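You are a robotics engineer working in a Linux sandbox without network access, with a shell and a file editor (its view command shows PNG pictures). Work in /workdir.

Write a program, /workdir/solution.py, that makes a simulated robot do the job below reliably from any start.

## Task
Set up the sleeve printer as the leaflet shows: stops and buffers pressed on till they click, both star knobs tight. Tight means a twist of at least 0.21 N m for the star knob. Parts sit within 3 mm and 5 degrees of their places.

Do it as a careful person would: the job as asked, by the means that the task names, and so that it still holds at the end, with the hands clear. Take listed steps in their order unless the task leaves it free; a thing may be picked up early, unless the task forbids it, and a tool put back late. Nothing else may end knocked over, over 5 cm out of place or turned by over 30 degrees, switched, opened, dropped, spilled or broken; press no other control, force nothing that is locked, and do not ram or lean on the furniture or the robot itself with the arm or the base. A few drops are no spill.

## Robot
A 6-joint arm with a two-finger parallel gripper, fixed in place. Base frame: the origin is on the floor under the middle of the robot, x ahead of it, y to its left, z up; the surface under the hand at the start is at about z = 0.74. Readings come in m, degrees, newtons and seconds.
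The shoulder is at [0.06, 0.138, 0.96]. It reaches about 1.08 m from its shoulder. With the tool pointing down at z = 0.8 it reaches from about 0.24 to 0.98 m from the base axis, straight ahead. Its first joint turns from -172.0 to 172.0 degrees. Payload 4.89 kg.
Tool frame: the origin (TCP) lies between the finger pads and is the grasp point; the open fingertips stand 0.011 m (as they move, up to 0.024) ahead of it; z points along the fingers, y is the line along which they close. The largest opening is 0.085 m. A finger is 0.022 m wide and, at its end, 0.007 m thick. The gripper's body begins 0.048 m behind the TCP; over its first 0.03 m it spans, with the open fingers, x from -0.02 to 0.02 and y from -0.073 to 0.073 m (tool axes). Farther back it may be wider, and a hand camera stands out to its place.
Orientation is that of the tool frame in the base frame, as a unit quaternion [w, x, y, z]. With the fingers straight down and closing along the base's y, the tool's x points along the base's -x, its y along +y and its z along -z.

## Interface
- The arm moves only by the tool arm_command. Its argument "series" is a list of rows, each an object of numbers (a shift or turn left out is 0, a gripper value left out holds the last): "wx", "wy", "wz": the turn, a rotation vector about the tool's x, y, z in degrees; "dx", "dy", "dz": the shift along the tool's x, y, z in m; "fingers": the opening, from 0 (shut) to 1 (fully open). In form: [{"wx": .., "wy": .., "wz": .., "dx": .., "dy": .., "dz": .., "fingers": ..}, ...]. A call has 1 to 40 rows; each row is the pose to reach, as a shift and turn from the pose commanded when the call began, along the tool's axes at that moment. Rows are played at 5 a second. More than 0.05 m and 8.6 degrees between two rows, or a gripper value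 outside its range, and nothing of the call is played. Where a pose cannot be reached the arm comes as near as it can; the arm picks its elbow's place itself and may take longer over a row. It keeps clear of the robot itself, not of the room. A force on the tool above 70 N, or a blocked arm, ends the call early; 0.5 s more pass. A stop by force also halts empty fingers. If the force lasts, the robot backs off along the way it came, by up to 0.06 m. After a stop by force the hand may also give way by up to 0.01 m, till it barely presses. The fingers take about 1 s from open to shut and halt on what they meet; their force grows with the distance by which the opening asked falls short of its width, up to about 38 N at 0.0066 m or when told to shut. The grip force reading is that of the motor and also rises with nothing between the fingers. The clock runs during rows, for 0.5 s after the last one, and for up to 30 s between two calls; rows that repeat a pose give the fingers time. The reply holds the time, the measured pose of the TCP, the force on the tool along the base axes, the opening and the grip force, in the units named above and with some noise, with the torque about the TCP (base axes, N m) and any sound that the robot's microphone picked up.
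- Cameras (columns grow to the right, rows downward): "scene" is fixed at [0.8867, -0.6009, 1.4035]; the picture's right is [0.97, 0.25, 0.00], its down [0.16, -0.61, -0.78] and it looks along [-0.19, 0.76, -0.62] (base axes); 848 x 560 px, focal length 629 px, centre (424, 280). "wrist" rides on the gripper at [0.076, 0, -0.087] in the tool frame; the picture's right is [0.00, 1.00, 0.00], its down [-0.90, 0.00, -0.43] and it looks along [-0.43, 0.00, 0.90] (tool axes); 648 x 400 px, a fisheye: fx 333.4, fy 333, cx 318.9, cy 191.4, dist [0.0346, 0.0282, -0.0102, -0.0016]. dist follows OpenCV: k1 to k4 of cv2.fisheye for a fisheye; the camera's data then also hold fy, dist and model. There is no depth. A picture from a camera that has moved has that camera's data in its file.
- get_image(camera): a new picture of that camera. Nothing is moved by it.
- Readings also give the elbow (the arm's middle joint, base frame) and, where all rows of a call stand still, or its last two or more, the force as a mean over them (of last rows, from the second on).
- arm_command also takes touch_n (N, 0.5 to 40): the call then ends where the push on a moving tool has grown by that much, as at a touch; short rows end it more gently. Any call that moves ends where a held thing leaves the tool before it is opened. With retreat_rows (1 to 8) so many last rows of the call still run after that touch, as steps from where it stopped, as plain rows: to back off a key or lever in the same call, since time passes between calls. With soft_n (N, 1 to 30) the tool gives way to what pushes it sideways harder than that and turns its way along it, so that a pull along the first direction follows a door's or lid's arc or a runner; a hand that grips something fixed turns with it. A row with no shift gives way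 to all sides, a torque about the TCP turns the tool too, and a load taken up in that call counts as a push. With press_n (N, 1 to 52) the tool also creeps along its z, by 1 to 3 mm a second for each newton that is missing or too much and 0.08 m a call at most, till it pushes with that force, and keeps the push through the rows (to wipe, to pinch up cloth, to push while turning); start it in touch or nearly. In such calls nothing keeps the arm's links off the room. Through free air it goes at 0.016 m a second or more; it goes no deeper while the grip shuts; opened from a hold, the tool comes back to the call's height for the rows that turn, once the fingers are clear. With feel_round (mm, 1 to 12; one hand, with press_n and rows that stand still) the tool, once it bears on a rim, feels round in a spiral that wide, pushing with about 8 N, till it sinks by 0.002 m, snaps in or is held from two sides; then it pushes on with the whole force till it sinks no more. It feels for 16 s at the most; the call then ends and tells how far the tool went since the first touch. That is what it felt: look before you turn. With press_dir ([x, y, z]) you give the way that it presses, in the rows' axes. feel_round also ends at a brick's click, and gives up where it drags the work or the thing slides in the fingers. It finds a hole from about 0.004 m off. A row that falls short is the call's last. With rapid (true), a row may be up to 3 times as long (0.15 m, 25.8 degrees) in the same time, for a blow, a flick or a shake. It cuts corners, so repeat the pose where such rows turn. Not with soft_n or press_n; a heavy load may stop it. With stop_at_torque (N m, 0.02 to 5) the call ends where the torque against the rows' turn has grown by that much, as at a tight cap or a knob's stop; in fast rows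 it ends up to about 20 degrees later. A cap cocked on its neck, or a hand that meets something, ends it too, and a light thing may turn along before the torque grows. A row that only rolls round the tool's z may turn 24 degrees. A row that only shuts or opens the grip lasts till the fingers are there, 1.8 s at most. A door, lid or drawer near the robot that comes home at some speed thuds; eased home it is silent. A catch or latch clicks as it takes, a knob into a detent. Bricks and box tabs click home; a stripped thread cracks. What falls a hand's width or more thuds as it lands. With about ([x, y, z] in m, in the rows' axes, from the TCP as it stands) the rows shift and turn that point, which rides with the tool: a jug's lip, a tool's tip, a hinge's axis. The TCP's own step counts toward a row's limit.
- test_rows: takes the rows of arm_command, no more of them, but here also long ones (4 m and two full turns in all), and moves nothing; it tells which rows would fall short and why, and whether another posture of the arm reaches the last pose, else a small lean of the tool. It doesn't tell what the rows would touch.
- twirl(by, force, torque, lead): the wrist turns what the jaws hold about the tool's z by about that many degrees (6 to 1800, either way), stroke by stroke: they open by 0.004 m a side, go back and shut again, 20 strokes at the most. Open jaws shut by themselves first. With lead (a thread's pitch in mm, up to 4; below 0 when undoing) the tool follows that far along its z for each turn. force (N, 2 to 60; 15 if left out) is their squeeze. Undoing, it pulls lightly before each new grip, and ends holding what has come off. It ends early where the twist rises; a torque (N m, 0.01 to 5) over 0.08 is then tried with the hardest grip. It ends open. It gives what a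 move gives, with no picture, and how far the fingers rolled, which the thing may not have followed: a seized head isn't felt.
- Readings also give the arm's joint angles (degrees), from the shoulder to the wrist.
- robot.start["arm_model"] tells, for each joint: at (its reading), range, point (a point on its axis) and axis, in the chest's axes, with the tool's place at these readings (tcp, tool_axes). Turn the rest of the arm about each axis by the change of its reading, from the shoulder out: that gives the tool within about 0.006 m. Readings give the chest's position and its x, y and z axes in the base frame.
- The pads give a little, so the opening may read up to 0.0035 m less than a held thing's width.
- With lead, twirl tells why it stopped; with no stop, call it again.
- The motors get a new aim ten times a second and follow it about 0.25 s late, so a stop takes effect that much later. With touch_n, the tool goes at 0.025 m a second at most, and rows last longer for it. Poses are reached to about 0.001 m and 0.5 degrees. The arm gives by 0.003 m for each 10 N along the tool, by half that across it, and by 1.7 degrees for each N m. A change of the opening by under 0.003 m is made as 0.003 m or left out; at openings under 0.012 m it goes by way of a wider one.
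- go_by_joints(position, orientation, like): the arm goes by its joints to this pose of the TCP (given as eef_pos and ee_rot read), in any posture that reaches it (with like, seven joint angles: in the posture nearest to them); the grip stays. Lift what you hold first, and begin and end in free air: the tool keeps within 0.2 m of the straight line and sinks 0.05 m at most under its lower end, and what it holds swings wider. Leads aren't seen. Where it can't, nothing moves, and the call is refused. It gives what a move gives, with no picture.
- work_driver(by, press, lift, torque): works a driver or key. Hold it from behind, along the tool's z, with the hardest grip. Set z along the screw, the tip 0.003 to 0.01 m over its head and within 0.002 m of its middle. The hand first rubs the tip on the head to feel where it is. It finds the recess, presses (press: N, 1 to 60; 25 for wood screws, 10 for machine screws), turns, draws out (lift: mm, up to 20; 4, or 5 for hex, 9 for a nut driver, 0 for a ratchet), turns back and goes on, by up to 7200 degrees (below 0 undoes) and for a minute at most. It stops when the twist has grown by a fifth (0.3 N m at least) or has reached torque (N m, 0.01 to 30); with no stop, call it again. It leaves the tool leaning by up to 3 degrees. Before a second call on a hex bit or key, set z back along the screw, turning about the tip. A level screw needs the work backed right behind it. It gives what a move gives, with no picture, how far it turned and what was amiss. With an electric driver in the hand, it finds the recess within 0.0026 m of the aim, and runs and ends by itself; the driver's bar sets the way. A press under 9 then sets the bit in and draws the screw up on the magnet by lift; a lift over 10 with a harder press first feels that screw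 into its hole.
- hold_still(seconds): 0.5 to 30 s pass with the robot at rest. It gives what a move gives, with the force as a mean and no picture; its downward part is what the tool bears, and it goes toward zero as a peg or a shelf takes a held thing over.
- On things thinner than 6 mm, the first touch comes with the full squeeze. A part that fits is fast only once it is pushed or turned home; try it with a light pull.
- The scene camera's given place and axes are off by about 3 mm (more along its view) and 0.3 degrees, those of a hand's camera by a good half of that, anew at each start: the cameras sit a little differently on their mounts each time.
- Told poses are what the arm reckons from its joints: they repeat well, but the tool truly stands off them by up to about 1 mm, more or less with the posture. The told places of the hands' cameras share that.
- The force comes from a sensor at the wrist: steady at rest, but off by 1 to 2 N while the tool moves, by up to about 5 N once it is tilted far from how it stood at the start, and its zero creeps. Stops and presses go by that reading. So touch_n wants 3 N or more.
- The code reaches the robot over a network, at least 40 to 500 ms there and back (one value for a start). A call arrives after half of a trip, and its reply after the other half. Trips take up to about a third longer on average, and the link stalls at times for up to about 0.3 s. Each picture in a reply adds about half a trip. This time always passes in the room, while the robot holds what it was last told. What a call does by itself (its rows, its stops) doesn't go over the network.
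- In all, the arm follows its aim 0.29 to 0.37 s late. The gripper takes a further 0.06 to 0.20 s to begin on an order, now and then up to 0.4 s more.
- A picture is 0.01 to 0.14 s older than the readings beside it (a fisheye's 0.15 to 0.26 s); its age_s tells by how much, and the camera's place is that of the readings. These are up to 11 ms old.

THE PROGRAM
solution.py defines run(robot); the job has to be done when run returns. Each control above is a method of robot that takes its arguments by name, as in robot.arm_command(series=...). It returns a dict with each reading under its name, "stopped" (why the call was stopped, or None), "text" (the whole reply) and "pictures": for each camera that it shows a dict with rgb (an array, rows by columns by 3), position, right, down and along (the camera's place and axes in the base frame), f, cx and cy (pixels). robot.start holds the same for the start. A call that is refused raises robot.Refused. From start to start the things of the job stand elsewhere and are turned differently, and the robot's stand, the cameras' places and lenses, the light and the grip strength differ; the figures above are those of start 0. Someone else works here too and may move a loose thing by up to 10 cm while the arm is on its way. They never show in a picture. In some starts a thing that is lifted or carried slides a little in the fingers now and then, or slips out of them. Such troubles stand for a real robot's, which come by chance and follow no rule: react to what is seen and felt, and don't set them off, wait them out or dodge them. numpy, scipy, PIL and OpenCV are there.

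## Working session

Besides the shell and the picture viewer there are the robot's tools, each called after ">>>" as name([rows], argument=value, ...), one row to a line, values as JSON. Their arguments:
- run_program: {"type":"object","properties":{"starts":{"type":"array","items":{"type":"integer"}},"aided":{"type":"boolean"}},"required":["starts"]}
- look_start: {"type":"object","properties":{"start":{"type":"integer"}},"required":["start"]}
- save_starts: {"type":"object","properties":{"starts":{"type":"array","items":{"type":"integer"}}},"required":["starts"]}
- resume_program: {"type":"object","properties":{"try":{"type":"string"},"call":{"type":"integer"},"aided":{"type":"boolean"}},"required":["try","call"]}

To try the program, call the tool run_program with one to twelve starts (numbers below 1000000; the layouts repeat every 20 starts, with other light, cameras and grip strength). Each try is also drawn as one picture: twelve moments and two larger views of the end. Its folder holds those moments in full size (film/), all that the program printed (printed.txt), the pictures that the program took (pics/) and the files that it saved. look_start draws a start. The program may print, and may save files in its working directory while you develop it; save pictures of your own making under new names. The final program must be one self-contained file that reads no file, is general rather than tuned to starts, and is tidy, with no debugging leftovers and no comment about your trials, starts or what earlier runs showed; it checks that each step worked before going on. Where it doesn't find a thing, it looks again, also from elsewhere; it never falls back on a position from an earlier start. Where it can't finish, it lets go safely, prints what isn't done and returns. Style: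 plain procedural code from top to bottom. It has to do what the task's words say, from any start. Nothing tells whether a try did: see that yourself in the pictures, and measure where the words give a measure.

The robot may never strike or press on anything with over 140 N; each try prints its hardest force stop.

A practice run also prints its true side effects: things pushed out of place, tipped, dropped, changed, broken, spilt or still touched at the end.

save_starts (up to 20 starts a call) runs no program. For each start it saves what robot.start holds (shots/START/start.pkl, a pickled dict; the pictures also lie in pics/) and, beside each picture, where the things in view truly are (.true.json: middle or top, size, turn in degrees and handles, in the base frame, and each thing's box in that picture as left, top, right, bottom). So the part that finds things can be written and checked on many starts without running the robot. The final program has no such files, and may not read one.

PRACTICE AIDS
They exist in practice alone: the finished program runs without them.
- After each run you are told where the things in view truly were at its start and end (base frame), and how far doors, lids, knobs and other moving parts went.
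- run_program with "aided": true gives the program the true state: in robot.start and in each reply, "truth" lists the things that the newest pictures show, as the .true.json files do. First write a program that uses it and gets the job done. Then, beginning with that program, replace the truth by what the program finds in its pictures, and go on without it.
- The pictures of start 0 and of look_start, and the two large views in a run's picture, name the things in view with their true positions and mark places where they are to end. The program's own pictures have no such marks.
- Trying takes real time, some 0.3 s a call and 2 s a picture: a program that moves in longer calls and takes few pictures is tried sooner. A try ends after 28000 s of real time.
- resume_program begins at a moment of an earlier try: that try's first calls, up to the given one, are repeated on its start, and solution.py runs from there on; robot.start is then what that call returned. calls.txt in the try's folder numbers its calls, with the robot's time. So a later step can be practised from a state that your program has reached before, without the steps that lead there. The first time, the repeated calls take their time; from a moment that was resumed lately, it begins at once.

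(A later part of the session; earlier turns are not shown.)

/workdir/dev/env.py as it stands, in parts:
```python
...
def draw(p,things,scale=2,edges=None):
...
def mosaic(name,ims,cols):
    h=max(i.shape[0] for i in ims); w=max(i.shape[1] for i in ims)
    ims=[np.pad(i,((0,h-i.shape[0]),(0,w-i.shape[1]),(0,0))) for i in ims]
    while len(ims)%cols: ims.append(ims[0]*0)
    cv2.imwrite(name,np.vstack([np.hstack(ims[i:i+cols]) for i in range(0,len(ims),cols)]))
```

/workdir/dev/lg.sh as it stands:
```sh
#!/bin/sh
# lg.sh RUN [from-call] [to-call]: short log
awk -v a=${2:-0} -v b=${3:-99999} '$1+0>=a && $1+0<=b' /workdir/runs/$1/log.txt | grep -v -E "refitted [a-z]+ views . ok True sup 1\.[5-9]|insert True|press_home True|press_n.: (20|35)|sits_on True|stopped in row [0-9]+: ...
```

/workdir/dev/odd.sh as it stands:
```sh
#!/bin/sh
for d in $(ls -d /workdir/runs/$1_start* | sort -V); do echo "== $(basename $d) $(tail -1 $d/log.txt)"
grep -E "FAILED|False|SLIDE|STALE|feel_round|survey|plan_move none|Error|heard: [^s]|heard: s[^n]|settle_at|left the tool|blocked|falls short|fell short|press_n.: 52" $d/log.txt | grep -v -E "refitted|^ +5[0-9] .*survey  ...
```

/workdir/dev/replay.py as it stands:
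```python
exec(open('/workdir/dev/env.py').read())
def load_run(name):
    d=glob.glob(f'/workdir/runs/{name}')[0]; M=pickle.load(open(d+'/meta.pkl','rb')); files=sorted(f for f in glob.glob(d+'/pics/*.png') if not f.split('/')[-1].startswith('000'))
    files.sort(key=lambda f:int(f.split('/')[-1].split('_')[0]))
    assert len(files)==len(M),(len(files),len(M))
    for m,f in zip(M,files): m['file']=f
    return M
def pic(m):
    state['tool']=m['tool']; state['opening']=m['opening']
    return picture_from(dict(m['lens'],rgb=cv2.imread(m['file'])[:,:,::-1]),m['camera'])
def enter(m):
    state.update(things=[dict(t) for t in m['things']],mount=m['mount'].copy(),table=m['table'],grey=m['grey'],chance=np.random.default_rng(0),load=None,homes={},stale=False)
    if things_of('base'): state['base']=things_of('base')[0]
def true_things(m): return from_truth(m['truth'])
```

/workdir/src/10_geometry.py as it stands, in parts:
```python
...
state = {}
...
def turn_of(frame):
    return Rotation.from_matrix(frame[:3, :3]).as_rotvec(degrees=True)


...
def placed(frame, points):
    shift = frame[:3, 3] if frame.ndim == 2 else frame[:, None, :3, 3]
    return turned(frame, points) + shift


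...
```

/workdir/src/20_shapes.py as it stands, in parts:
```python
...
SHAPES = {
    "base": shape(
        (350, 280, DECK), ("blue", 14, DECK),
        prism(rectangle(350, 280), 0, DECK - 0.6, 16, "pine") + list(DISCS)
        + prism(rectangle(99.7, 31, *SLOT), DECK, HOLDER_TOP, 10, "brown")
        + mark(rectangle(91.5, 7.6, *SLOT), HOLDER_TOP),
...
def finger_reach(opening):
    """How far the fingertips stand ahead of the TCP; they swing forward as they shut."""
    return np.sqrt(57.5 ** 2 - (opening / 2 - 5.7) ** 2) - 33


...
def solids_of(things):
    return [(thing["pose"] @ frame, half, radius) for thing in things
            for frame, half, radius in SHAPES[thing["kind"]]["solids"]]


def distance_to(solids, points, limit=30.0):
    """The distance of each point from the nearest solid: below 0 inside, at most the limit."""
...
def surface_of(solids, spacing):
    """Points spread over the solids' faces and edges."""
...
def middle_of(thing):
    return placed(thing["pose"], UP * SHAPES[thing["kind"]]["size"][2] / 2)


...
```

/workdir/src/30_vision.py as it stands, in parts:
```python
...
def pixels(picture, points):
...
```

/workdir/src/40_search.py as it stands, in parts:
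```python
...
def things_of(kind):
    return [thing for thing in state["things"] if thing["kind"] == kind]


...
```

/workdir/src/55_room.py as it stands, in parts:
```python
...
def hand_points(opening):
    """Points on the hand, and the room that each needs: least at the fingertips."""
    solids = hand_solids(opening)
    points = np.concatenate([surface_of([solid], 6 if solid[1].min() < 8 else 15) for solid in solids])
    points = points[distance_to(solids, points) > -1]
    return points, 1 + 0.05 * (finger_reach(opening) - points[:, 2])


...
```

```bash
cd /workdir && W=160 dev/odd.sh 016 | grep -v "^$" | awk '/^==/{c=0} {c++; if(c<45) print}' | sed -n 1,170p
```

```text
== 016_start23 1196  3317 end; real 2681 cpu 181
 88 222 settle_at True after 14 
 89 222 SLIDE bed True [0.8 0. 5.8] 5.8 err [-0.2 0. -0.7] yaw -0.2 tilt 5.6/5
 133 332 travel FAILED goal [493.8 239.2 828.9][ -68.9 -165.9 -0.1] at [500. 225.9 885.3][ -68.2 -166.3 -0.2] 
 133 332 insert False [13.7 -5. 90.4][ 0.1 -0.1 0.5] 
 149 366 measure stop True [794.3 -96.4 755.6] tilt 0.0 err [ 0.3 -0.4 0.6] tilt 0.0/0 STALE 
 183 440 survey missing [] (10s)
 354 894 {} z 0.8845 F [-1.0, -0.6, 0.0] w 0.03 heard: thud
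 355 896 travel FAILED goal [463.2 180.9 828. ][ 0.2 179.9 0. ] at [ 805.5 -134.9 884.5][ 38.7 175.7 -0.4] 
 355 896 insert False [ 342.6 -315.4 91.5][ -0.2 0. -24.7] 
 371 931 measure buffer False [ 750.7 -209.2 754.5] tilt 0.0 err [-109.3 -125.2 -1.5] tilt 0.0/0 
 405 1004 survey missing [] (8s)
 437 1096 FEEL z 0.7956 F [-0.8, 0.2, 0.4] w 0.0176 went: [-0.0009, -0.0005, 0.0001] :it sank and bears again, or is held from two sides; the commanded pose is 
 489 1230 FEEL z 0.7956 F [-2.0, -1.7, 3.6] w 0.0176 went: [-0.0001, 0.0012, 0.0001] :it sank and bears again, or is held from two sides; the commanded pose is 
 533 1350 SLIDE screen True [0.2 0. 3.1] 2.2 err [ 0.2 0.2 -1. ] yaw -0.0 tilt 2.3/2
 575 1451 travel FAILED goal [577. 244.3 868.9][ -69. -166.1 0. ] at [637.8 115.4 881.7][ 72.1 164.8 -0.4] 
 575 1451 insert False [134.3 -48. 48. ][-0.1 -0.4 -2.2] 
 591 1485 measure plate True [ 788. -142.4 750.1] tilt 0.0 err [-0. -0.4 0.1] yaw -0.1 tilt 0.0/0 STALE 
 625 1557 survey missing [] 
 692 1710 SLIDE plate True [-0. 0. 3.2] 0.0 err [-0.2 0.1 -0.5] yaw -0.0 tilt 0.3/0
 730 1802 travel FAILED goal [576.9 244.4 876.6][ 23.3 -178.2 -0. ] at [640.5 156.6 890.3][ 24.1 -178.1 0.2] 
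 730 1802 insert False [ 38.8 -101.2 39.9][-0.1 -0.1 0.5] 
 746 1837 measure knob False [ 774.4 -132.2 756.5] tilt 0.0 err [-108.6 -43.2 -1.5] yaw 3.0 tilt 0.0/0 
 797 1975 survey missing ['knob'] (30s)
 838 2070 settle_at True after 13 
 912 2418 survey missing [] (35s)
 920 2450 plan_move none 
 948 2538 plan_move none 
1072 3021 {} z 0.8834 F [-0.5, -0.7, 0.2] w 0.0565 heard: thud
1073 3024 travel FAILED goal [465.6 80.4 811.4][ -69. -166.2 0.1] at [ 811.8 -232.9 883.7][ 48.5 -173. 0.9] 
1073 3024 insert False [466. 24. 92.2][-0.8 0. 76.4] 
1083 3048 measure pack False [ 832.7 -252.7 755.7] tilt 0.4 err [ 29.7 -26.7 -0.3] yaw 7.6 tilt 0.4/0 
1118 3127 survey missing [] 
== 016_start24 1183  2960 end; real 2450 cpu 135
 114 261 travel FAILED goal [597.8 277.1 829.4][ 69. 166.2 0.1] at [607.4 261.9 886.4][ 67.4 166.3 0. ] 
 114 261 insert False [17.9 -3.6 91. ][ 0.2 -0.5 0.9] 
 124 283 measure stop False [630.1 148.3 777.4] tilt 0.0 err [ -31.9 -115.7 -11.6] tilt 0.0/46 
 157 346 survey missing [] (11s)
 270 624 FEEL z 0.7965 F [-0.1, -0.7, 1.9] w 0.0176 went: [-0.0005, -0.0002, -0.009] :it sank and bears again, or is held from two sides; the commanded pose is 
 309 714 reach_for FAILED [-10.6 -0. -38.3][ 0.1 -0.2 -0. ] err [ 0.8 -0.3 1.2] tilt 0.0/0 
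 309 714 pick False w 29.5 F [0.5, -0.8, -0.3] 
 329 758 reach_for FAILED [-10.5 0.4 -38.5][-0.1 0. 0.1] err [0.8 0. 1.4] tilt 0.0/0 
 329 758 pick False w 29.5 F [0.6, -0.4, -0.4] 
 405 933 travel FAILED goal [570.6 216.1 829.2][ 23.3 -178.3 0.1] at [692.5 48.9 885.7][ -2.2 -179.8 -0.2] 
 405 933 insert False [ 75. -192.8 90.1][ 0.1 -0. -16.3] 
 421 965 measure buffer True [ 775.4 -180. 750.6] tilt 0.0 err [ 0.4 -0. 0.6] tilt 0.0/0 STALE 
 457 1035 survey missing [] (8s)
 480 1089 SLIDE buffer True [-0. -0. -2.1] 0.0 err [ 0.6 -0. 2.8] tilt 0.3/0
 605 1380 plan_move none 
 605 1380 plan_move none 
 605 1380 plan_move none 
 633 1438 travel FAILED goal [695. 268. 871.9][ -63.7 -153.5 -8.3] at [760.4 193.7 894. ][ 21. -175.2 -4.4] 
 633 1438 insert False [108.2 -14. 54.2][ 9. -8.9 58.1] 
 649 1470 measure plate False [ 822.7 -143.7 751. ] tilt 0.0 err [-99.3 -44.7 1. ] yaw 52.0 tilt 0.0/0 
 685 1539 survey missing [] (7s)
 822 1838 travel FAILED goal [683.2 279.4 877.3][ 23.3 -178.3 0.1] at [682.6 278.8 893.2][ 23.8 -178.4 -0. ] 
 822 1838 insert False [-0.5 -0.4 41.9][ 0.1 -0.2 0.3] 
 892 2148 measure knob False [943.1 -66.2 758.5] tilt 0.0 err [ 244.1 -271.2 -42.5] yaw 7.0 tilt 0.0/180 
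 928 2219 survey missing [] (7s)
 936 2241 plan_move none 
1067 2718 travel FAILED goal [572.8 115.1 812.6][ 69. 166.1 0. ] at [825.3 -68.7 886. ][-22.1 178.2 -0.7] 
1067 2718 insert False [308.9 49.1 91.7][-0.2 -0.5 59.2] 
1078 2742 measure pack False [ 960.8 -161.8 756.9] tilt 0.9 err [136.8 -78.8 0.9] yaw 39.0 tilt 0.9/0 
1114 2808 survey missing [] 
== 016_start33  324   858 end; real 638 cpu 93
 112 297 {} z 0.8849 F [0.3, -1.0, 0.4] w 0.0304 heard: thud, thud, thud
 113 299 {} z 0.8849 F [0.4, -1.0, 0.6] w 0.0 heard: thud
 113 299 travel FAILED goal [529.1 345.2 827.8][ 68.8 166.2 -0.2] at [634.4 29.2 884.9][ 31.1 177.2 0.2] 
 113 299 insert False [ 297.6 -147.6 90.8][ 0.2 0.1 25.1] 
 124 328 measure stop False [502. 191.1 776.7] tilt 0.0 err [-226. 270.1 21.7] tilt 0.0/0 
 168 441 survey missing [] (18s)
 176 463 measure stop False [556.2 264.8 775.7] tilt 11.4 err [-227.8 299.8 20.7] tilt 11.4/0 
 216 569 survey missing [] (15s)
 225 595 measure stop False [654.7 166. 776.2] tilt 5.6 err [-129.3 201. 21.2] tilt 5.6/0 
 266 704 survey missing [] (13s)
 274 725 measure stop False [529.9 339.8 776.9] tilt 26.3 err [-254.1 374.8 21.9] tilt 26.3/0 
 323 853 survey missing ['stop'] (19s)
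== 016_start38  237   680 end; real 454 cpu 39
 68 183 reach_for FAILED [-0.5 -0.2 -4.2][-0.4 -0. -0. ] err [-1. 0.2 -0.6] yaw 0.3 tilt 0.1/0 
 68 183 pick False w 68.4 F [-0.3, -0.5, 1.0] 
 83 227 reach_for FAILED [-0. -0.2 -4.2][-0.3 0.2 0.3] err [-1. 0.2 -0.5] yaw 0.3 tilt 0.3/0 
 83 227 pick False w 68.4 F [-0.1, 0.1, 0.6] 
 98 272 reach_for FAILED [-0.2 -0. -4.1][ 0.1 -0.1 -0.1] err [-1. 0. 0.1] yaw 0.4 tilt 0.3/0 
 98 272 pick False w 68.4 F [-0.2, 0.1, 1.5] 
 113 316 reach_for FAILED [-0.6 -0.5 -4.4][-0. 0.1 0.1] err [-1.1 0. -0.5] yaw 0.3 tilt 0.3/0 
 113 316 pick False w 68.4 F [0.0, -0.7, 0.9] 
 128 360 reach_for FAILED [ 0.1 -0. -4.2][ 0.3 -0.2 0.1] err [-1. 0.3 -0.1] yaw 0.4 tilt 0.3/0 
 128 360 pick False w 68.4 F [0.6, -0.5, 1.0] 
 143 405 reach_for FAILED [-0.1 -0. -4.9][-0. -0. -0.1] err [-1.1 0.2 -0.8] yaw 0.3 tilt 0.3/0 
 143 405 pick False w 68.4 F [-0.2, -0.3, 0.8] 
 159 451 reach_for FAILED [-0.3 -0.8 -4.2][-0.1 -0.1 -0. ] err [-1. 0. -0.5] yaw 0.3 tilt 0.3/0 
 159 451 pick False w 68.4 F [0.3, -0.4, 0.9] 
 174 496 reach_for FAILED [ 0.3 -0. -4.5][ 0. 0.3 -0.1] err [-1.1 0.2 -0.5] yaw 0.3 tilt 0.2/0 
 174 496 pick False w 68.4 F [0.3, -0.5, 0.9] 
 189 540 reach_for FAILED [-0.4 -0.5 -3.7][-0.1 -0.1 0.2] err [-1.1 0. -0.1] yaw 0.3 tilt 0.3/0 
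 189 540 pick False w 68.4 F [0.3, -0.4, 0.3] 
 205 586 reach_for FAILED [-0.4 -0.5 -4. ][-0.2 -0.2 -0.3] err [-1. 0.2 -0.4] yaw 0.3 tilt 0.4/0 
 205 586 pick False w 68.4 F [0.4, -0.4, 0.9] 
 220 631 reach_for FAILED [-0.1 -0.1 -3.9][0.1 0.3 0.1] err [-1.2 0.2 0.1] yaw 0.3 tilt 0.2/0 
 220 631 pick False w 68.4 F [0.4, -0.6, 1.1] 
 235 675 reach_for FAILED [ 0.2 -0.3 -4.7][ 0.1 0.2 -0.1] err [-0.9 0.1 -0.8] yaw 0.3 tilt 0.3/0 
 235 675 pick False w 68.4 F [0.6, -0.9, 0.4] 
== 016_start39 1055  2796 end; real 2273 cpu 109
 115 284 travel FAILED goal [564.2 168.7 829.5][ -68.8 -166.2 -0. ] at [572.9 149.5 885.1][ 68.5 166.2 -0.2] 
 115 284 insert False [19.8 -7.4 89.7][-0. -0.3 0.2] 
 131 316 measure stop False [ 737.4 -213.7 754. ] tilt 0.0 err [-61.6 99.3 -1. ] tilt 0.0/0 
 165 383 survey missing [] (10s)
 236 569 FEEL z 0.7957 F [0.0, 0.0, 1.4] w 0.018 went: [0.0, -0.0005, -0.0088] :it sank and bears again, or is held from two sides; the commanded pose is now th
 285 692 FEEL z 0.7957 F [1.0, 0.2, 1.1] w 0.018 went: [-0.0013, -0.0003, 0.0003] :it sank and bears again, or is held from two sides; the commanded pose is now
 329 799 {} z 0.8853 F [-0.2, -0.5, 0.3] w 0.0299 heard: thud
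 330 801 travel FAILED goal [534. 110.6 828.6][ 0. -179.7 -0.1] at [596.7 -45.2 885.3][ 8.1 -179.6 -0.4] 
 330 801 insert False [ 62.6 -155.6 90.9][ 0.2 -0.1 5.1] 
 346 834 measure buffer False [ 808. -284.5 754.5] tilt 0.0 err [-115. -93.5 -1.5] tilt 0.0/0 
 382 908 survey missing [] (7s)
 536 1290 travel FAILED goal [646.9 174.4 869.8][ -68.8 -166.2 -0.1] at [690.8 82.2 884.3][ 53.3 171.8 0.9] 
 536 1290 insert False [ 96.2 -33.8 49.6][ 0.6 -0. 10.5] 
 552 1322 measure plate True [ 829.5 -170. 750.2] tilt 0.0 err [0.5 0. 0.2] yaw 0.3 tilt 0.0/0 STALE 
 586 1388 survey missing [] 
 688 1619 travel FAILED goal [646.8 174.1 876.4][-23.5 178.4 0.1] at [736.1 -62.5 891.4][ 10.3 179.6 -0.4] 
 688 1619 insert False [ 24.9 -251.9 41.3][ -0.3 0. -21.5] 
 767 1950 measure knob False [ 801. -277.4 756.5] tilt 0.0 err [ 66. -273.4 -44.5] yaw -11.0 tilt 0.0/180 
 803 2026 survey missing [] 
 811 2046 plan_move none 
 938 2534 {} z 0.8839 F [0.3, 0.3, -0.4] w 0.0557 heard: thud
 939 2536 travel FAILED goal [536.4 9.8 811.5][ 68.9 166.3 -0. ] at [ 851.4 -215.4 883.9][-43.5 174.2 -0.4] 
 939 2536 insert False [382.1 63.5 91.8][-0.1 -0.5 73. ] 
 949 2558 measure pack False [ 924.9 -266.5 755.8] tilt 0.5 err [ 73.9 -47.5 -0.2] yaw 19.9 tilt 0.5/0 
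 984 2630 survey missing [] 
1041 2762 SLIDE squeegee True [ 0. 0. -2.1] -0.0 err [-0.1 0.3 1.4] yaw 0.2 tilt 0.2/0
== 016_start41 1128  3096 end; real 2501 cpu 151
 111 282 {} z 0.8859 F [-0.4, 0.0, -1.0] w 0.0299 heard: thud
 112 285 travel FAILED goal [599.2 274.8 828.8][ 68.6 166.2 -0.2] at [653.6 166.9 885.9][ -60.1 -169.6 0.2] 
 112 285 insert False [114.5 -37.8 91.1][-0.1 0.3 5.9] 
 128 318 measure stop False [ 816.2 -149.9 754.7] tilt 0.0 err [-22.8 50.1 -0.3] tilt 0.0/0 
 162 390 survey missing [] (11s)
 328 837 travel FAILED goal [565.6 215.4 828.3][ 23.7 -178.4 0. ] at [656.1 30.1 886. ][ 44.6 -174.2 -0.2] 
 328 837 insert False [ 38.8 -201.6 91.7][ 0.2 0.2 13.6] 
 344 871 measure buffer False [ 816.2 -149.9 755.2] tilt 0.0 err [-53.8 8.1 -0.8] tilt 0.0/0 
 380 949 survey missing [] (8s)
 399 1001 plan_move none (10s)
 616 1559 {} z 0.8836 F [-0.4, -0.9, -1.8] w 0.0364 heard: thud
 617 1561 travel FAILED goal [681.7 280.8 869.2][ 68.7 166.2 -0.2] at [807.7 -23.1 883.6][ -40.8 -175.1 1.3] 
 617 1561 insert False [ 303.7 -126.6 49.3][-0.8 0.1 18.7] 
 633 1596 measure plate True [847. -89.6 750.1] tilt 0.0 err [0. 1.4 0.1] yaw 0.4 tilt 0.0/0 STALE 
 667 1667 survey missing [] (8s)
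 774 1916 travel FAILED goal [681.7 280.1 876. ][ 23.6 -178.3 0.1] at [693.5 262.2 890.2][ 18.7 -179. 0.2] 
 774 1916 insert False [ 6.7 -20.5 40.2][-0.1 -0.1 -3.2] 
 790 1951 measure knob False [851.3 -29.6 757.2] tilt 0.0 err [-72.7 0.4 -0.8] yaw 4.0 tilt 0.0/0 
 831 2052 survey missing [] (21s)
 840 2084 plan_move none 
 840 2084 plan_move none 
 848 2105 plan_move none 
 848 2105 plan_move none 
1012 2826 {} z 0.8827 F [-0.5, -1.1, -2.1] w 0.0565 heard: thud
1013 2828 travel FAILED goal [572. 115.5 810.8][ 68.7 166.2 -0.2] at [ 924.3 -139. 882.7][-60.5 169. -0.5] 
1013 2828 insert False [429.6 68.1 91.1][-0.3 -0.5 84.3] 
1024 2853 measure pack False [ 960.4 -160.3 756. ] tilt 0.6 err [ 37.4 -22.3 0. ] yaw 6.2 tilt 0.6/0 
1060 2929 survey missing [] 
== 016_start45 1279  3023 end; real 2267 cpu 188
 118 288 {} z 0.8859 F [0.3, 0.3, -0.3] w 0.0299 heard: thud
 119 290 travel FAILED goal [721.3 -85.9 828.8][ 71.6 165. -0.1] at [ 750.8 -156. 885.9][ -47.7 -173.6 0.4] 
 119 290 insert False [ 71.6 -27.4 91. ][-0.2 0. 16.1] 
 130 317 measure stop False [760.6 73.9 776.7] tilt 0.0 err [ 11.6 188.9 27.7] tilt 0.0/87 
 163 385 survey missing [] (10s)
 186 446 plan_move none (8s)
 232 598 FEEL z 0.8041 F [3.2, 0.0, 8.7] w 0.0188 went: [-0.0018, -0.0027, -0.0005]
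 232 598 insert False [-0.7 3.3 6.9][-0.2 0.3 -1.1] 
 460 1179 {} z 0.886 F [0.6, 0.1, -0.3] w 0.0296 heard: thud
 461 1181 travel FAILED goal [752.8 -28.6 829.3][ -26.4 -178. 0.1] at [ 818. -138.1 886. ][ -31.5 -177.1 -0.2] 
 461 1181 insert False [ 94.2 -85.9 90.5][ 0.2 0.1 -3.3] 
```

```bash
cd /workdir && sed -n 1,16p runs/016_start38/log.txt | cut -c1-420; sed -n 60,72p runs/016_start38/calls.txt | cut -c1-400
cat > /tmp/a.py <<'E'
exec(open('/workdir/dev/replay.py').read())
M=load_run('016_start38')
ms=[m for m in M if m['label'].startswith(('reach','measure'))][:4]
ims=[]
for m in ms:
    enter(m); ims.append(draw(pic(m),state['things'],1))
mosaic('/workdir/v/a.png',ims,2)
np.set_printoptions(suppress=True,precision=1)
for t in ms[-1]['things']: print(t['kind'],middle_of(t),turn_of(t['pose']))
for t in ms[-1]['truth']: print(t['name'],t['centre'],t.get('yaw'),t.get('tilt'),t.get('size'))
E
python3 /tmp/a.py
```

```text
  44   103  calibrate 0.41 8 mount [ 75.2  -0.3 -86.5][-19.9 -20.1  88.3] base [568.5 180.5 739.7][ -0.1   0.1 -44.9] 
  44   103  calibrate 0.22 17 mount [ 75.1  -0.7 -86.5][-20.  -20.   88.4] base [568.6 180.5 739.6][ -0.    0.1 -45. ] 
  53   132 survey missing [] (14s)
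  62   164   refitted bed views 3 ok True sup 1.92 share 0.98 n 391 col 0.83 moved 0.7 
  62   164  measure bed True [395.  386.2 754.4] tilt 0.1 err [-1.   0.2 -0.6] yaw 0.3 tilt 0.1/0 
  62   164  plan_move tip [-48.    0.    8.5] w 56 open 68 lean 0/0 roll -12/57 to [ 0.  38.  27.4] 
  68   183      > arm_command {'touch_n': 5} z 0.7782 F [-0.3, -0.5, 1.0] T [0.05, -0.03, 0.01] w 0.0684 stopped in row 15: the force on the tool changed by as much as was asked; the commanded pose now lies on the row's line, as far along as the tool got
  68   183   reach_for FAILED [-0.5 -0.2 -4.2][-0.4 -0.  -0. ] err [-1.   0.2 -0.6] yaw 0.3 tilt 0.1/0 
  68   183  pick False w 68.4 F [-0.3, -0.5, 1.0]  
  78   209   refitted bed views 3 ok True sup 1.89 share 0.97 n 388 col 0.83 moved 0.1 
  78   209  measure bed True [395.  386.2 754.5] tilt 0.3 err [-1.   0.2 -0.5] yaw 0.3 tilt 0.3/0 
  78   209  plan_move tip [-48.    0.    8.5] w 56 open 68 lean 0/0 roll -12/57 to [ 0.  38.  27.4] 
  83   227      > arm_command {'touch_n': 5} z 0.7781 F [-0.1, 0.1, 0.6] T [-0.05, 0.0, 0.02] w 0.0684 stopped in row 15: the force on the tool changed by as much as was asked; the commanded pose now lies on the row's line, as far along as the tool got
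  83   227   reach_for FAILED [-0.  -0.2 -4.2][-0.3  0.2  0.3] err [-1.   0.2 -0.5] yaw 0.3 tilt 0.3/0 
  83   227  pick False w 68.4 F [-0.1, 0.1, 0.6]  
  93   253   refitted bed views 3 ok True sup 1.87 share 0.95 n 387 col 0.80 moved 0.6 
60 160.7 s arm_command
61 163.5 s arm_command
62 163.8 s get_image
63 170.1 s arm_command
64 172.7 s arm_command
65 176.8 s arm_command
66 178.7 s arm_command
67 179.0 s get_image
68 183.0 s arm_command
69 185.7 s arm_command
70 190.3 s arm_command
71 193.0 s arm_command
72 193.3 s get_image
leaflet [841.  390.5 872.7] [ 58.6 -15.7 -27.3]
base [568.6 180.5 753.3] [ -0.    0.1 -45. ]
screen [351.  544.3 756.5] [  -0.1   -0.  -125.2]
bed [395.  386.2 754.4] [ 0.1  0.1 44.3]
pack [944.2 -90.6 755. ] [  -5.6   12.3 -137.8]
squeegee [851.5  74.3 786.2] [  0.2   0.9 -45. ]
board [805.9 -49.7 742.1] [  0.    0.  -45.1]
stop [614.7 -73.5 755.1] [  0.1  -0.6 166.9]
stop [774.7 -53.3 754.9] [ 1.1  0.5 97.6]
stop [ 687.6 -107.8  754.9] [ 0.6 -0.1 -2.9]
buffer [689.  -31.2 755.7] [  0.8  -0.2 139.8]
buffer [782.4 -95.1 755.6] [  -0.3    0.7 -109.8]
knob [718.4 -71.  757.4] [  -1.     1.4 -110.1]
knob [ 676.1 -151.7  751.4] [ -0.6   1.7 -52.5]
plate [736.8   2.2 750. ] [ -1.    0.8 -45.4]
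plate [831.  -56.1 749.9] [ 2.  -0.2 62.4]
printer base [0.569, 0.18, 0.765] -45.0 0 [0.35, 0.28, 0.05]
printing bed [0.396, 0.386, 0.755] 44.0 0 [0.262, 0.056, 0.018]
orange screen [0.352, 0.545, 0.757] -125.0 0 [0.3, 0.15, 0.022]
clamp plate [0.738, 0.002, 0.75] -45.0 0 [0.044, 0.024, 0.009]
clamp plate [0.832, -0.057, 0.75] 62.0 0 [0.044, 0.024, 0.009]
small squeegee [0.852, 0.074, 0.788] -45.0 0 [0.09, 0.017, 0.078]
blank sleeve pack [0.945, -0.091, 0.755] 42.0 11 [0.222, 0.044, 0.02]
register stop [0.615, -0.074, 0.755] -145.0 0 [0.018, 0.018, 0.019]
register stop [0.688, -0.108, 0.755] 135.0 0 [0.018, 0.018, 0.019]
register stop [0.775, -0.054, 0.755] -72.0 0 [0.018, 0.018, 0.019]
rubber buffer [0.689, -0.032, 0.756] 135.0 0 [0.018, 0.018, 0.02]
rubber buffer [0.783, -0.095, 0.756] 31.0 0 [0.018, 0.018, 0.02]
star knob [0.677, -0.152, 0.752] 127.0 0 [0.033, 0.029, 0.024]
star knob [0.719, -0.071, 0.758] -50.0 0 [0.033, 0.029, 0.024]
screen board [0.331, 0.452, 0.743] -46.0 0 [0.255, 0.33, 0.006]
hinge plate [0.649, 0.26, 0.787] None None None
```

View /workdir/v/a.png

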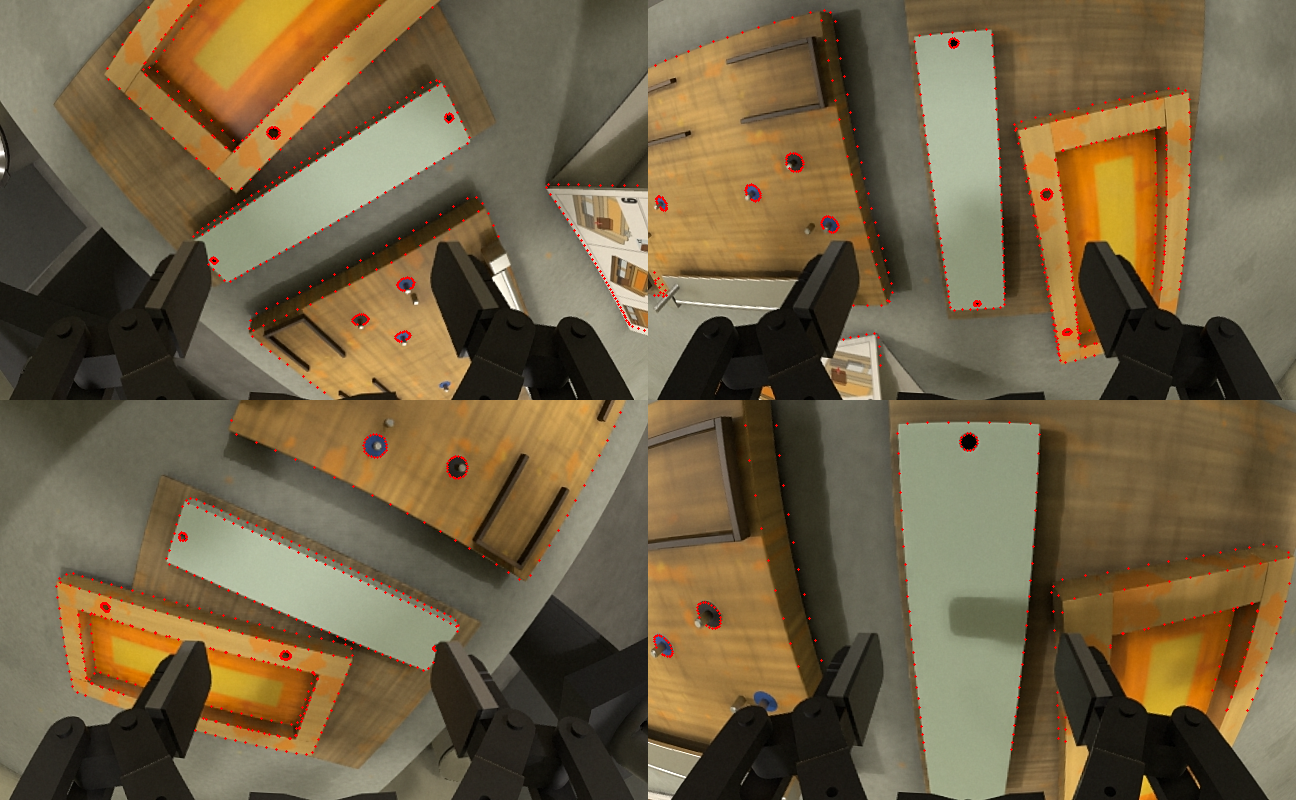

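```bash
cd /workdir; cat > /tmp/a.py <<'E'
exec(open('/workdir/dev/replay.py').read())
M=load_run('016_start38')
ms=[m for m in M if m['label'].startswith(('reach'))]
np.set_printoptions(suppress=True,precision=1)
m=ms[0]; enter(m)
tool=m['tool'].copy(); tool[2,3]=778.2
scr=things_of('screen')[0]; bed=things_of('bed')[0]
for f in SHAPES['screen']['solids'][1:2]+SHAPES['screen']['solids'][2:3]:
    print(placed(inv(tool)@scr['pose'],surface_of([f],400)))
print(placed(inv(tool)@bed['pose'],surface_of(SHAPES['bed']['solids'],400)))
pts,needs=hand_points(68)
d=distance_to(solids_of([scr]),placed(tool,pts))
i=np.argsort(d)[:6]; print(pts[i],d[i],needs[i])
d=distance_to(solids_of([state['base']]),placed(tool,pts))
i=np.argsort(d)[:6]; print(pts[i],d[i],needs[i])
im=draw(pic(m),state['things'],3); cv2.imwrite('/workdir/v/a.png',im[450:1200,900:1700])
E
python3 /tmp/a.py
```

```text
[[-260.4  244.9   35.2]
 [-260.4  245.1   13.2]
 [-265.   220.3   35. ]
 [-265.   220.5   13. ]
 [  34.6  190.2   34.1]
 [  34.5  190.4   12.1]
 [  30.   165.6   33.9]
 [  30.   165.8   11.9]]
[[-283.2  122.    34.3]
 [-283.2  122.2   12.3]
 [-287.7   97.4   34.1]
 [-287.8   97.6   12.1]
 [  11.8   67.3   33.1]
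 [  11.7   67.5   11.1]
 [   7.2   42.7   32.9]
 [   7.2   42.9   10.9]]
[[  83.3  -27.9   32.4]
 [  83.3  -27.8   14.4]
 [  83.3   28.1   32.7]
 [  83.3   28.2   14.7]
 [-178.7  -28.    32.9]
 [-178.7  -27.9   14.9]
 [-178.7   28.    33.2]
 [-178.7   28.1   15.2]]
[[ 5.5 41.5 17.1]
 [ 5.5 41.5 11.6]
 [ 0.  41.5 17.1]
 [ 0.  41.5 11.6]
 [-5.5 41.5 17.1]
 [-5.5 41.5 11.6]] [1.6 1.7 2.6 2.7 3.6 3.7] [1.  1.3 1.  1.3 1.  1.3]
[[ -29.7  -29.7 -260. ]
 [ -29.7  -29.7 -245.9]
 [ -29.7  -29.7 -231.7]
 [ -29.7  -29.7 -217.6]
 [ -29.7  -29.7 -203.4]
 [ -29.7  -29.7 -189.3]] [30. 30. 30. 30. 30. 30.] [14.9 14.1 13.4 12.7 12.  11.3]
```

View /workdir/v/a.png

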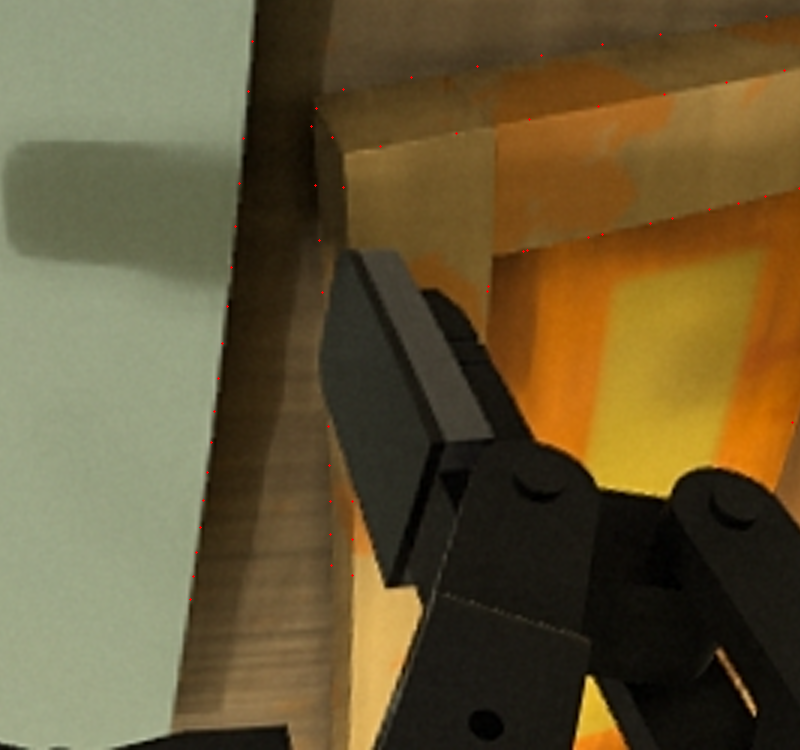

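```bash
cd /workdir && cat > /tmp/a.py <<'E'
exec(open('/workdir/dev/replay.py').read())
M=load_run('016_start38')
ims=[]
for m,box in ((M[3],(400,220,560,400)),([m for m in M if m['label'].startswith(('reach'))][0],(390,215,550,395))):
    enter(m); p=pic(m); s=5
    im=np.clip((p['lens']['rgb'][:,:,::-1]/255.)**0.45*255,0,255).astype(np.uint8)
    im=cv2.resize(im,None,fx=s,fy=s,interpolation=cv2.INTER_CUBIC)
    o=m['opening']; tip=finger_reach(o); g=o/2
    def line(a,b,c):
        u=(pixels(p,placed(p['tool'],np.array([a,b],float)))+.5)*s-.5
        cv2.line(im,tuple(u[0].astype(int).tolist()),tuple(u[1].astype(int).tolist()),c,1)
    for x in (11,):
        line((x,g,tip),(x,g+7.5,tip),(0,0,255)); line((x,g,tip),(x,g,tip-37),(0,0,255)); line((x,g+7.5,tip),(x,g+7.5,tip-37),(0,0,255)); line((x,g,tip),(-x,g,tip),(0,0,255))
    for x,c in ((7.5,(0,255,0)),):
        for d in (0,4,8,12,16,20,30): line((x,g+7.5,tip-d),(x,g+15.5,tip-d),c)
        for t in (9.5,11.5,13.5,15.5): line((x,g+t,tip),(x,g+t,tip-30),c)
    ims.append(im[box[1]*s:box[3]*s,box[0]*s:box[2]*s])
mosaic('/workdir/v/a.png',ims,2)
E
python3 /tmp/a.py
```

```text
(no output)
```

View /workdir/v/a.png

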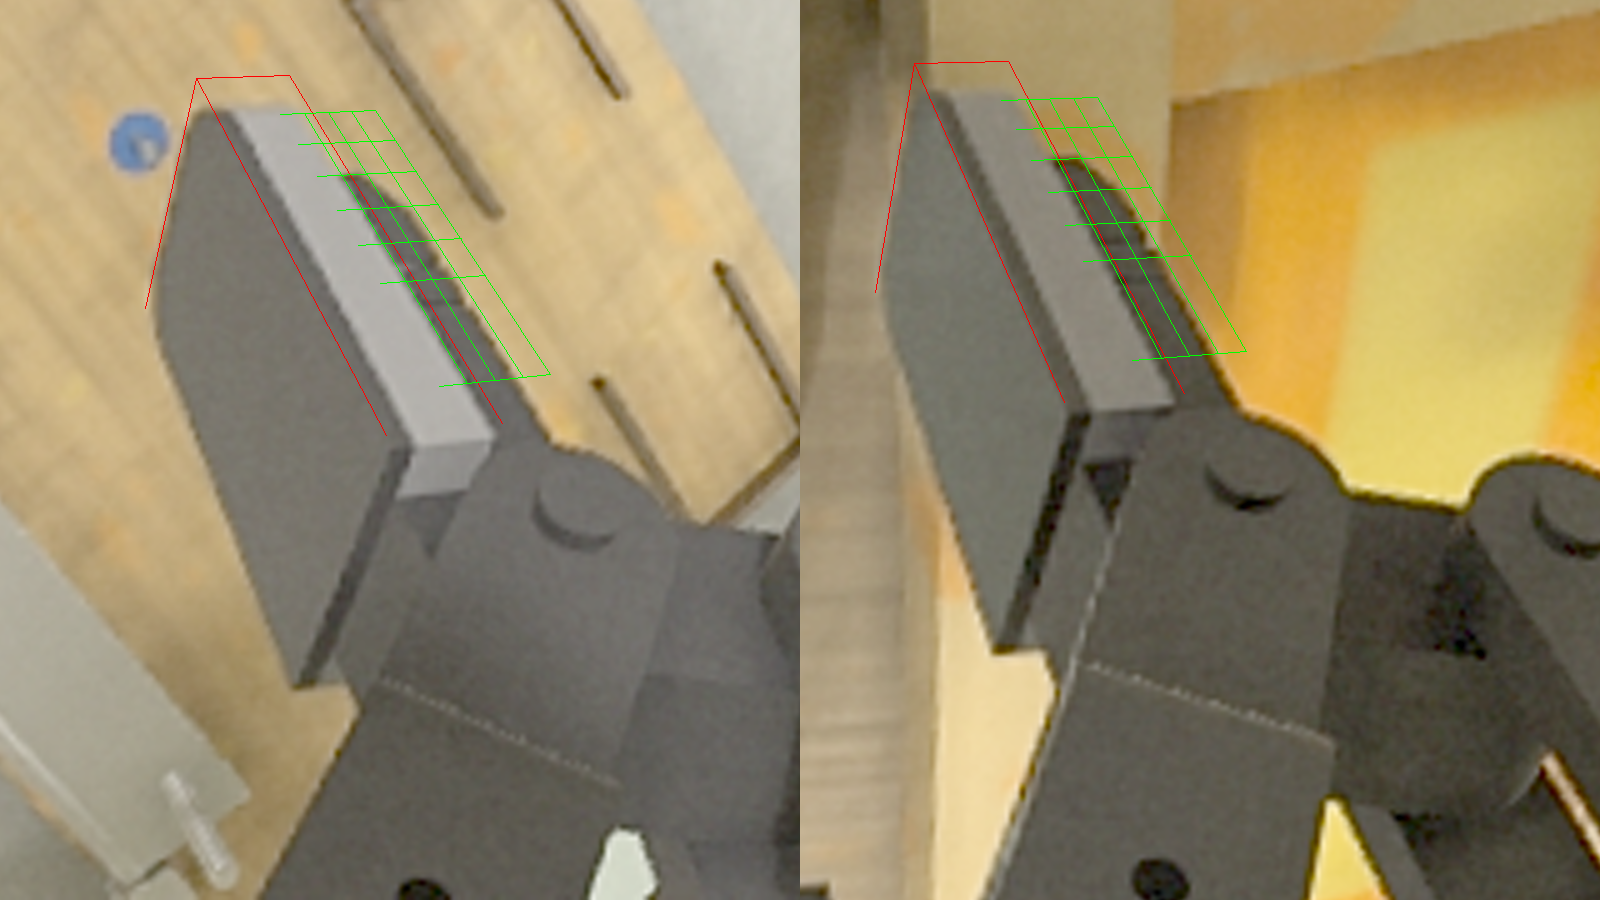

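```bash
cd /workdir && W=150 dev/lg.sh 016_start45 1040 1140 | head -40; echo; W=150 dev/lg.sh 016_start52 100 300 | head -40; cat > /tmp/a.py <<'E'
exec(open('/workdir/dev/replay.py').read())
ims=[]
for r in ('016_start45','016_start52'):
    M=load_run(r)
    ms=[m for m in M if m['label'].startswith('measure')]
    for m in ms[-5:-3] if '52' in r else ms[-2:]:
        enter(m); ims.append(draw(pic(m),state['things'],1))
mosaic('/workdir/v/a.png',ims,2)
E
python3 /tmp/a.py
```

```text
1068 2575 survey missing [] 
1076 2595 refitted knob views 3 ok True sup 1.20 share 0.61 n 271 col 0.59 moved 1.2 
1076 2595 measure knob True [ 815.5 -174.3 760.5] tilt 90.9 err [ 0.5 -0.3 0.5] yaw 1.7 tilt 90.9/90 
1076 2595 plan_move tip [0. 0. 9.] w 34 open 46 lean 46/45 roll 40/-54 to [-335.4 -29.4 5.4] 
1084 2621 pick True w 32.8 F [-0.3, -2.0, -1.9] off [-0. 0. 0.3][-0. -0.2 -0. ] first 0.78 
1087 2631 > arm_command {} z 0.8862 F [-0.5, -1.9, -1.5] T [0.28, -0.2, 0.14] w 0.0 stopped in row 12: the held thing left the tool; the commanded pos
1087 2631 travel FAILED goal [ 886.2 -187.4 785.3][-35.2 131.4 14.5] at [ 871.1 -188.2 886.2][ -5.1 145.1 36.8] 
1087 2631 let_go at [-14.8 -15.4 114.9][ -6.7 26.6 -15.4] F [-0.5, -1.9, -1.5]
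1089 2635 put_down done 
1103 2664 refitted knob views 3 ok False sup -0.04 share 0.27 n 143 col 0.00 moved 32.3 
1103 2664 measure knob False [ 900.7 -179.1 757.6] tilt 0.0 err [-39.3 -66.1 -0.4] yaw -15.0 tilt 0.0/0 
1138 2740 survey missing [] 

 116 311 survey missing [] (12s)
 124 338 measure bed True [669.4 4. 785.3] tilt 9.9 err [ 0.4 -1. 0.3] yaw 0.1 tilt 9.9/10 
 124 338 plan_move tip [-48. 0. 3.] w 56 open 68 lean 10/0 roll -76/-63 to [-0. 38. 27.4] 
 133 369 pick True w 55.9 F [0.6, 0.2, -3.4] off [ 0.2 -0. 0.8][ 0. 0.1 -0. ] first 0.75 
 137 378 slide bed True [-0. 0. -0.2] 0.0 err [ 0.1 -1.2 0.6] yaw 0.5 tilt 0.1/0
 139 390 > arm_command {'press_n': 9, 'feel_round': 3} z 0.791 F [1.3, -0.8, -2.1] T [-0.03, 0.0, 0.14] w 0.0559 the tool went since the first touch: 
 139 390 let_go at [-0.8 1.1 -1.1][0.2 1.1 0. ] F [1.3, -0.8, -2.1]
 150 417 measure bed True [687.1 -11.1 775.7] tilt 0.3 err [ 0.1 -1.1 -0.3] yaw -0.5 tilt 0.3/0 
 150 417 install ======== bed done (19s)
 163 446 measure stop True [ 904.7 -126.4 755.3] tilt 0.0 err [ 0.7 -1.4 0.3] tilt 0.0/0 
 163 446 plan_move tip [3.5 0. 3. ] w 18 open 30 lean 0/0 roll -64/-49 to [-141.5 38. 27.4] 
 167 460 reach_for FAILED [ 0. -0.2 -39.6][-0. -0.3 -0. ] err [-55.3 52.6 0.3] tilt 0.0/0 
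 167 460 pick False w 30.5 F [0.1, 0.1, 0.1] 
 181 491 refitted stop views 3 ok False sup -0.11 share 0.15 n 115 col 0.00 moved 22.5 
 181 491 measure stop False [ 904.7 -126.4 755.3] tilt 0.0 err [-55.3 52.6 0.3] tilt 0.0/0 
 217 576 survey missing [] (12s)
 230 612 measure stop True [ 775.7 -197.1 755.3] tilt 0.0 err [-0.3 -1.1 0.3] tilt 0.0/0 
 230 612 plan_move tip [3.5 0. 3. ] w 18 open 30 lean 0/0 roll 2/-49 to [-141.5 38. 27.4] 
 239 640 pick True w 18.1 F [-0.4, -0.3, -0.1] off [-0.5 -0. -0.5][-0. 0.1 -0. ] first 0.65 
 241 646 DROP stop 10 15 [786.1 6.9 885.6][-37. 176. -0.2]
 243 650 travel FAILED goal [789.3 92.2 828.2][-69.6 165.9 -0.3] at [786.1 6.9 885.6][-37. 176. -0.2] 
 243 650 insert False [-63.1 -56.7 91.1][ 0.1 -0. -21.7] 
 243 650 let_go at [-176.5 241.7 113.1][-0.1 -0. 53.8] F [-0.2, -0.5, 0.3]
 245 655 put_down done 
 257 683 measure stop True [ 960.7 -180.3 755.3] tilt 0.0 err [ 0.7 -1.3 0.3] tilt 0.0/0 
 257 683 plan_move tip [-7. 0. 3.] w 18 open 30 lean 0/0 roll 10/132 to [-141.5 38. 27.4] 
 266 710 pick True w 17.5 F [-0.5, 0.0, -0.6] off [-0.7 0. -0.5][ 0. 0.1 -0. ] first 0.80 
 271 724 slide stop True [ 0. -0. 0.2] 0.0 err [ 0.3 -1. 0.1] tilt 0.4/0
 273 732 > arm_command {'press_n': 9, 'feel_round': 3} z 0.795 F [0.0, -0.4, 1.9] T [0.09, -0.02, 0.01] w 0.0175 the tool went since the first touch: 
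 273 732 let_go at [ 0.7 -0.2 0.6][ 0.2 -0.5 -0.1] F [0.0, -0.4, 1.9]
 284 757 measure stop True [787. 89.8 777.8] tilt 0.0 err [ 0. -1.2 -0.2] tilt 0.0/0 
 291 782 install ======== stop done (27s)
```

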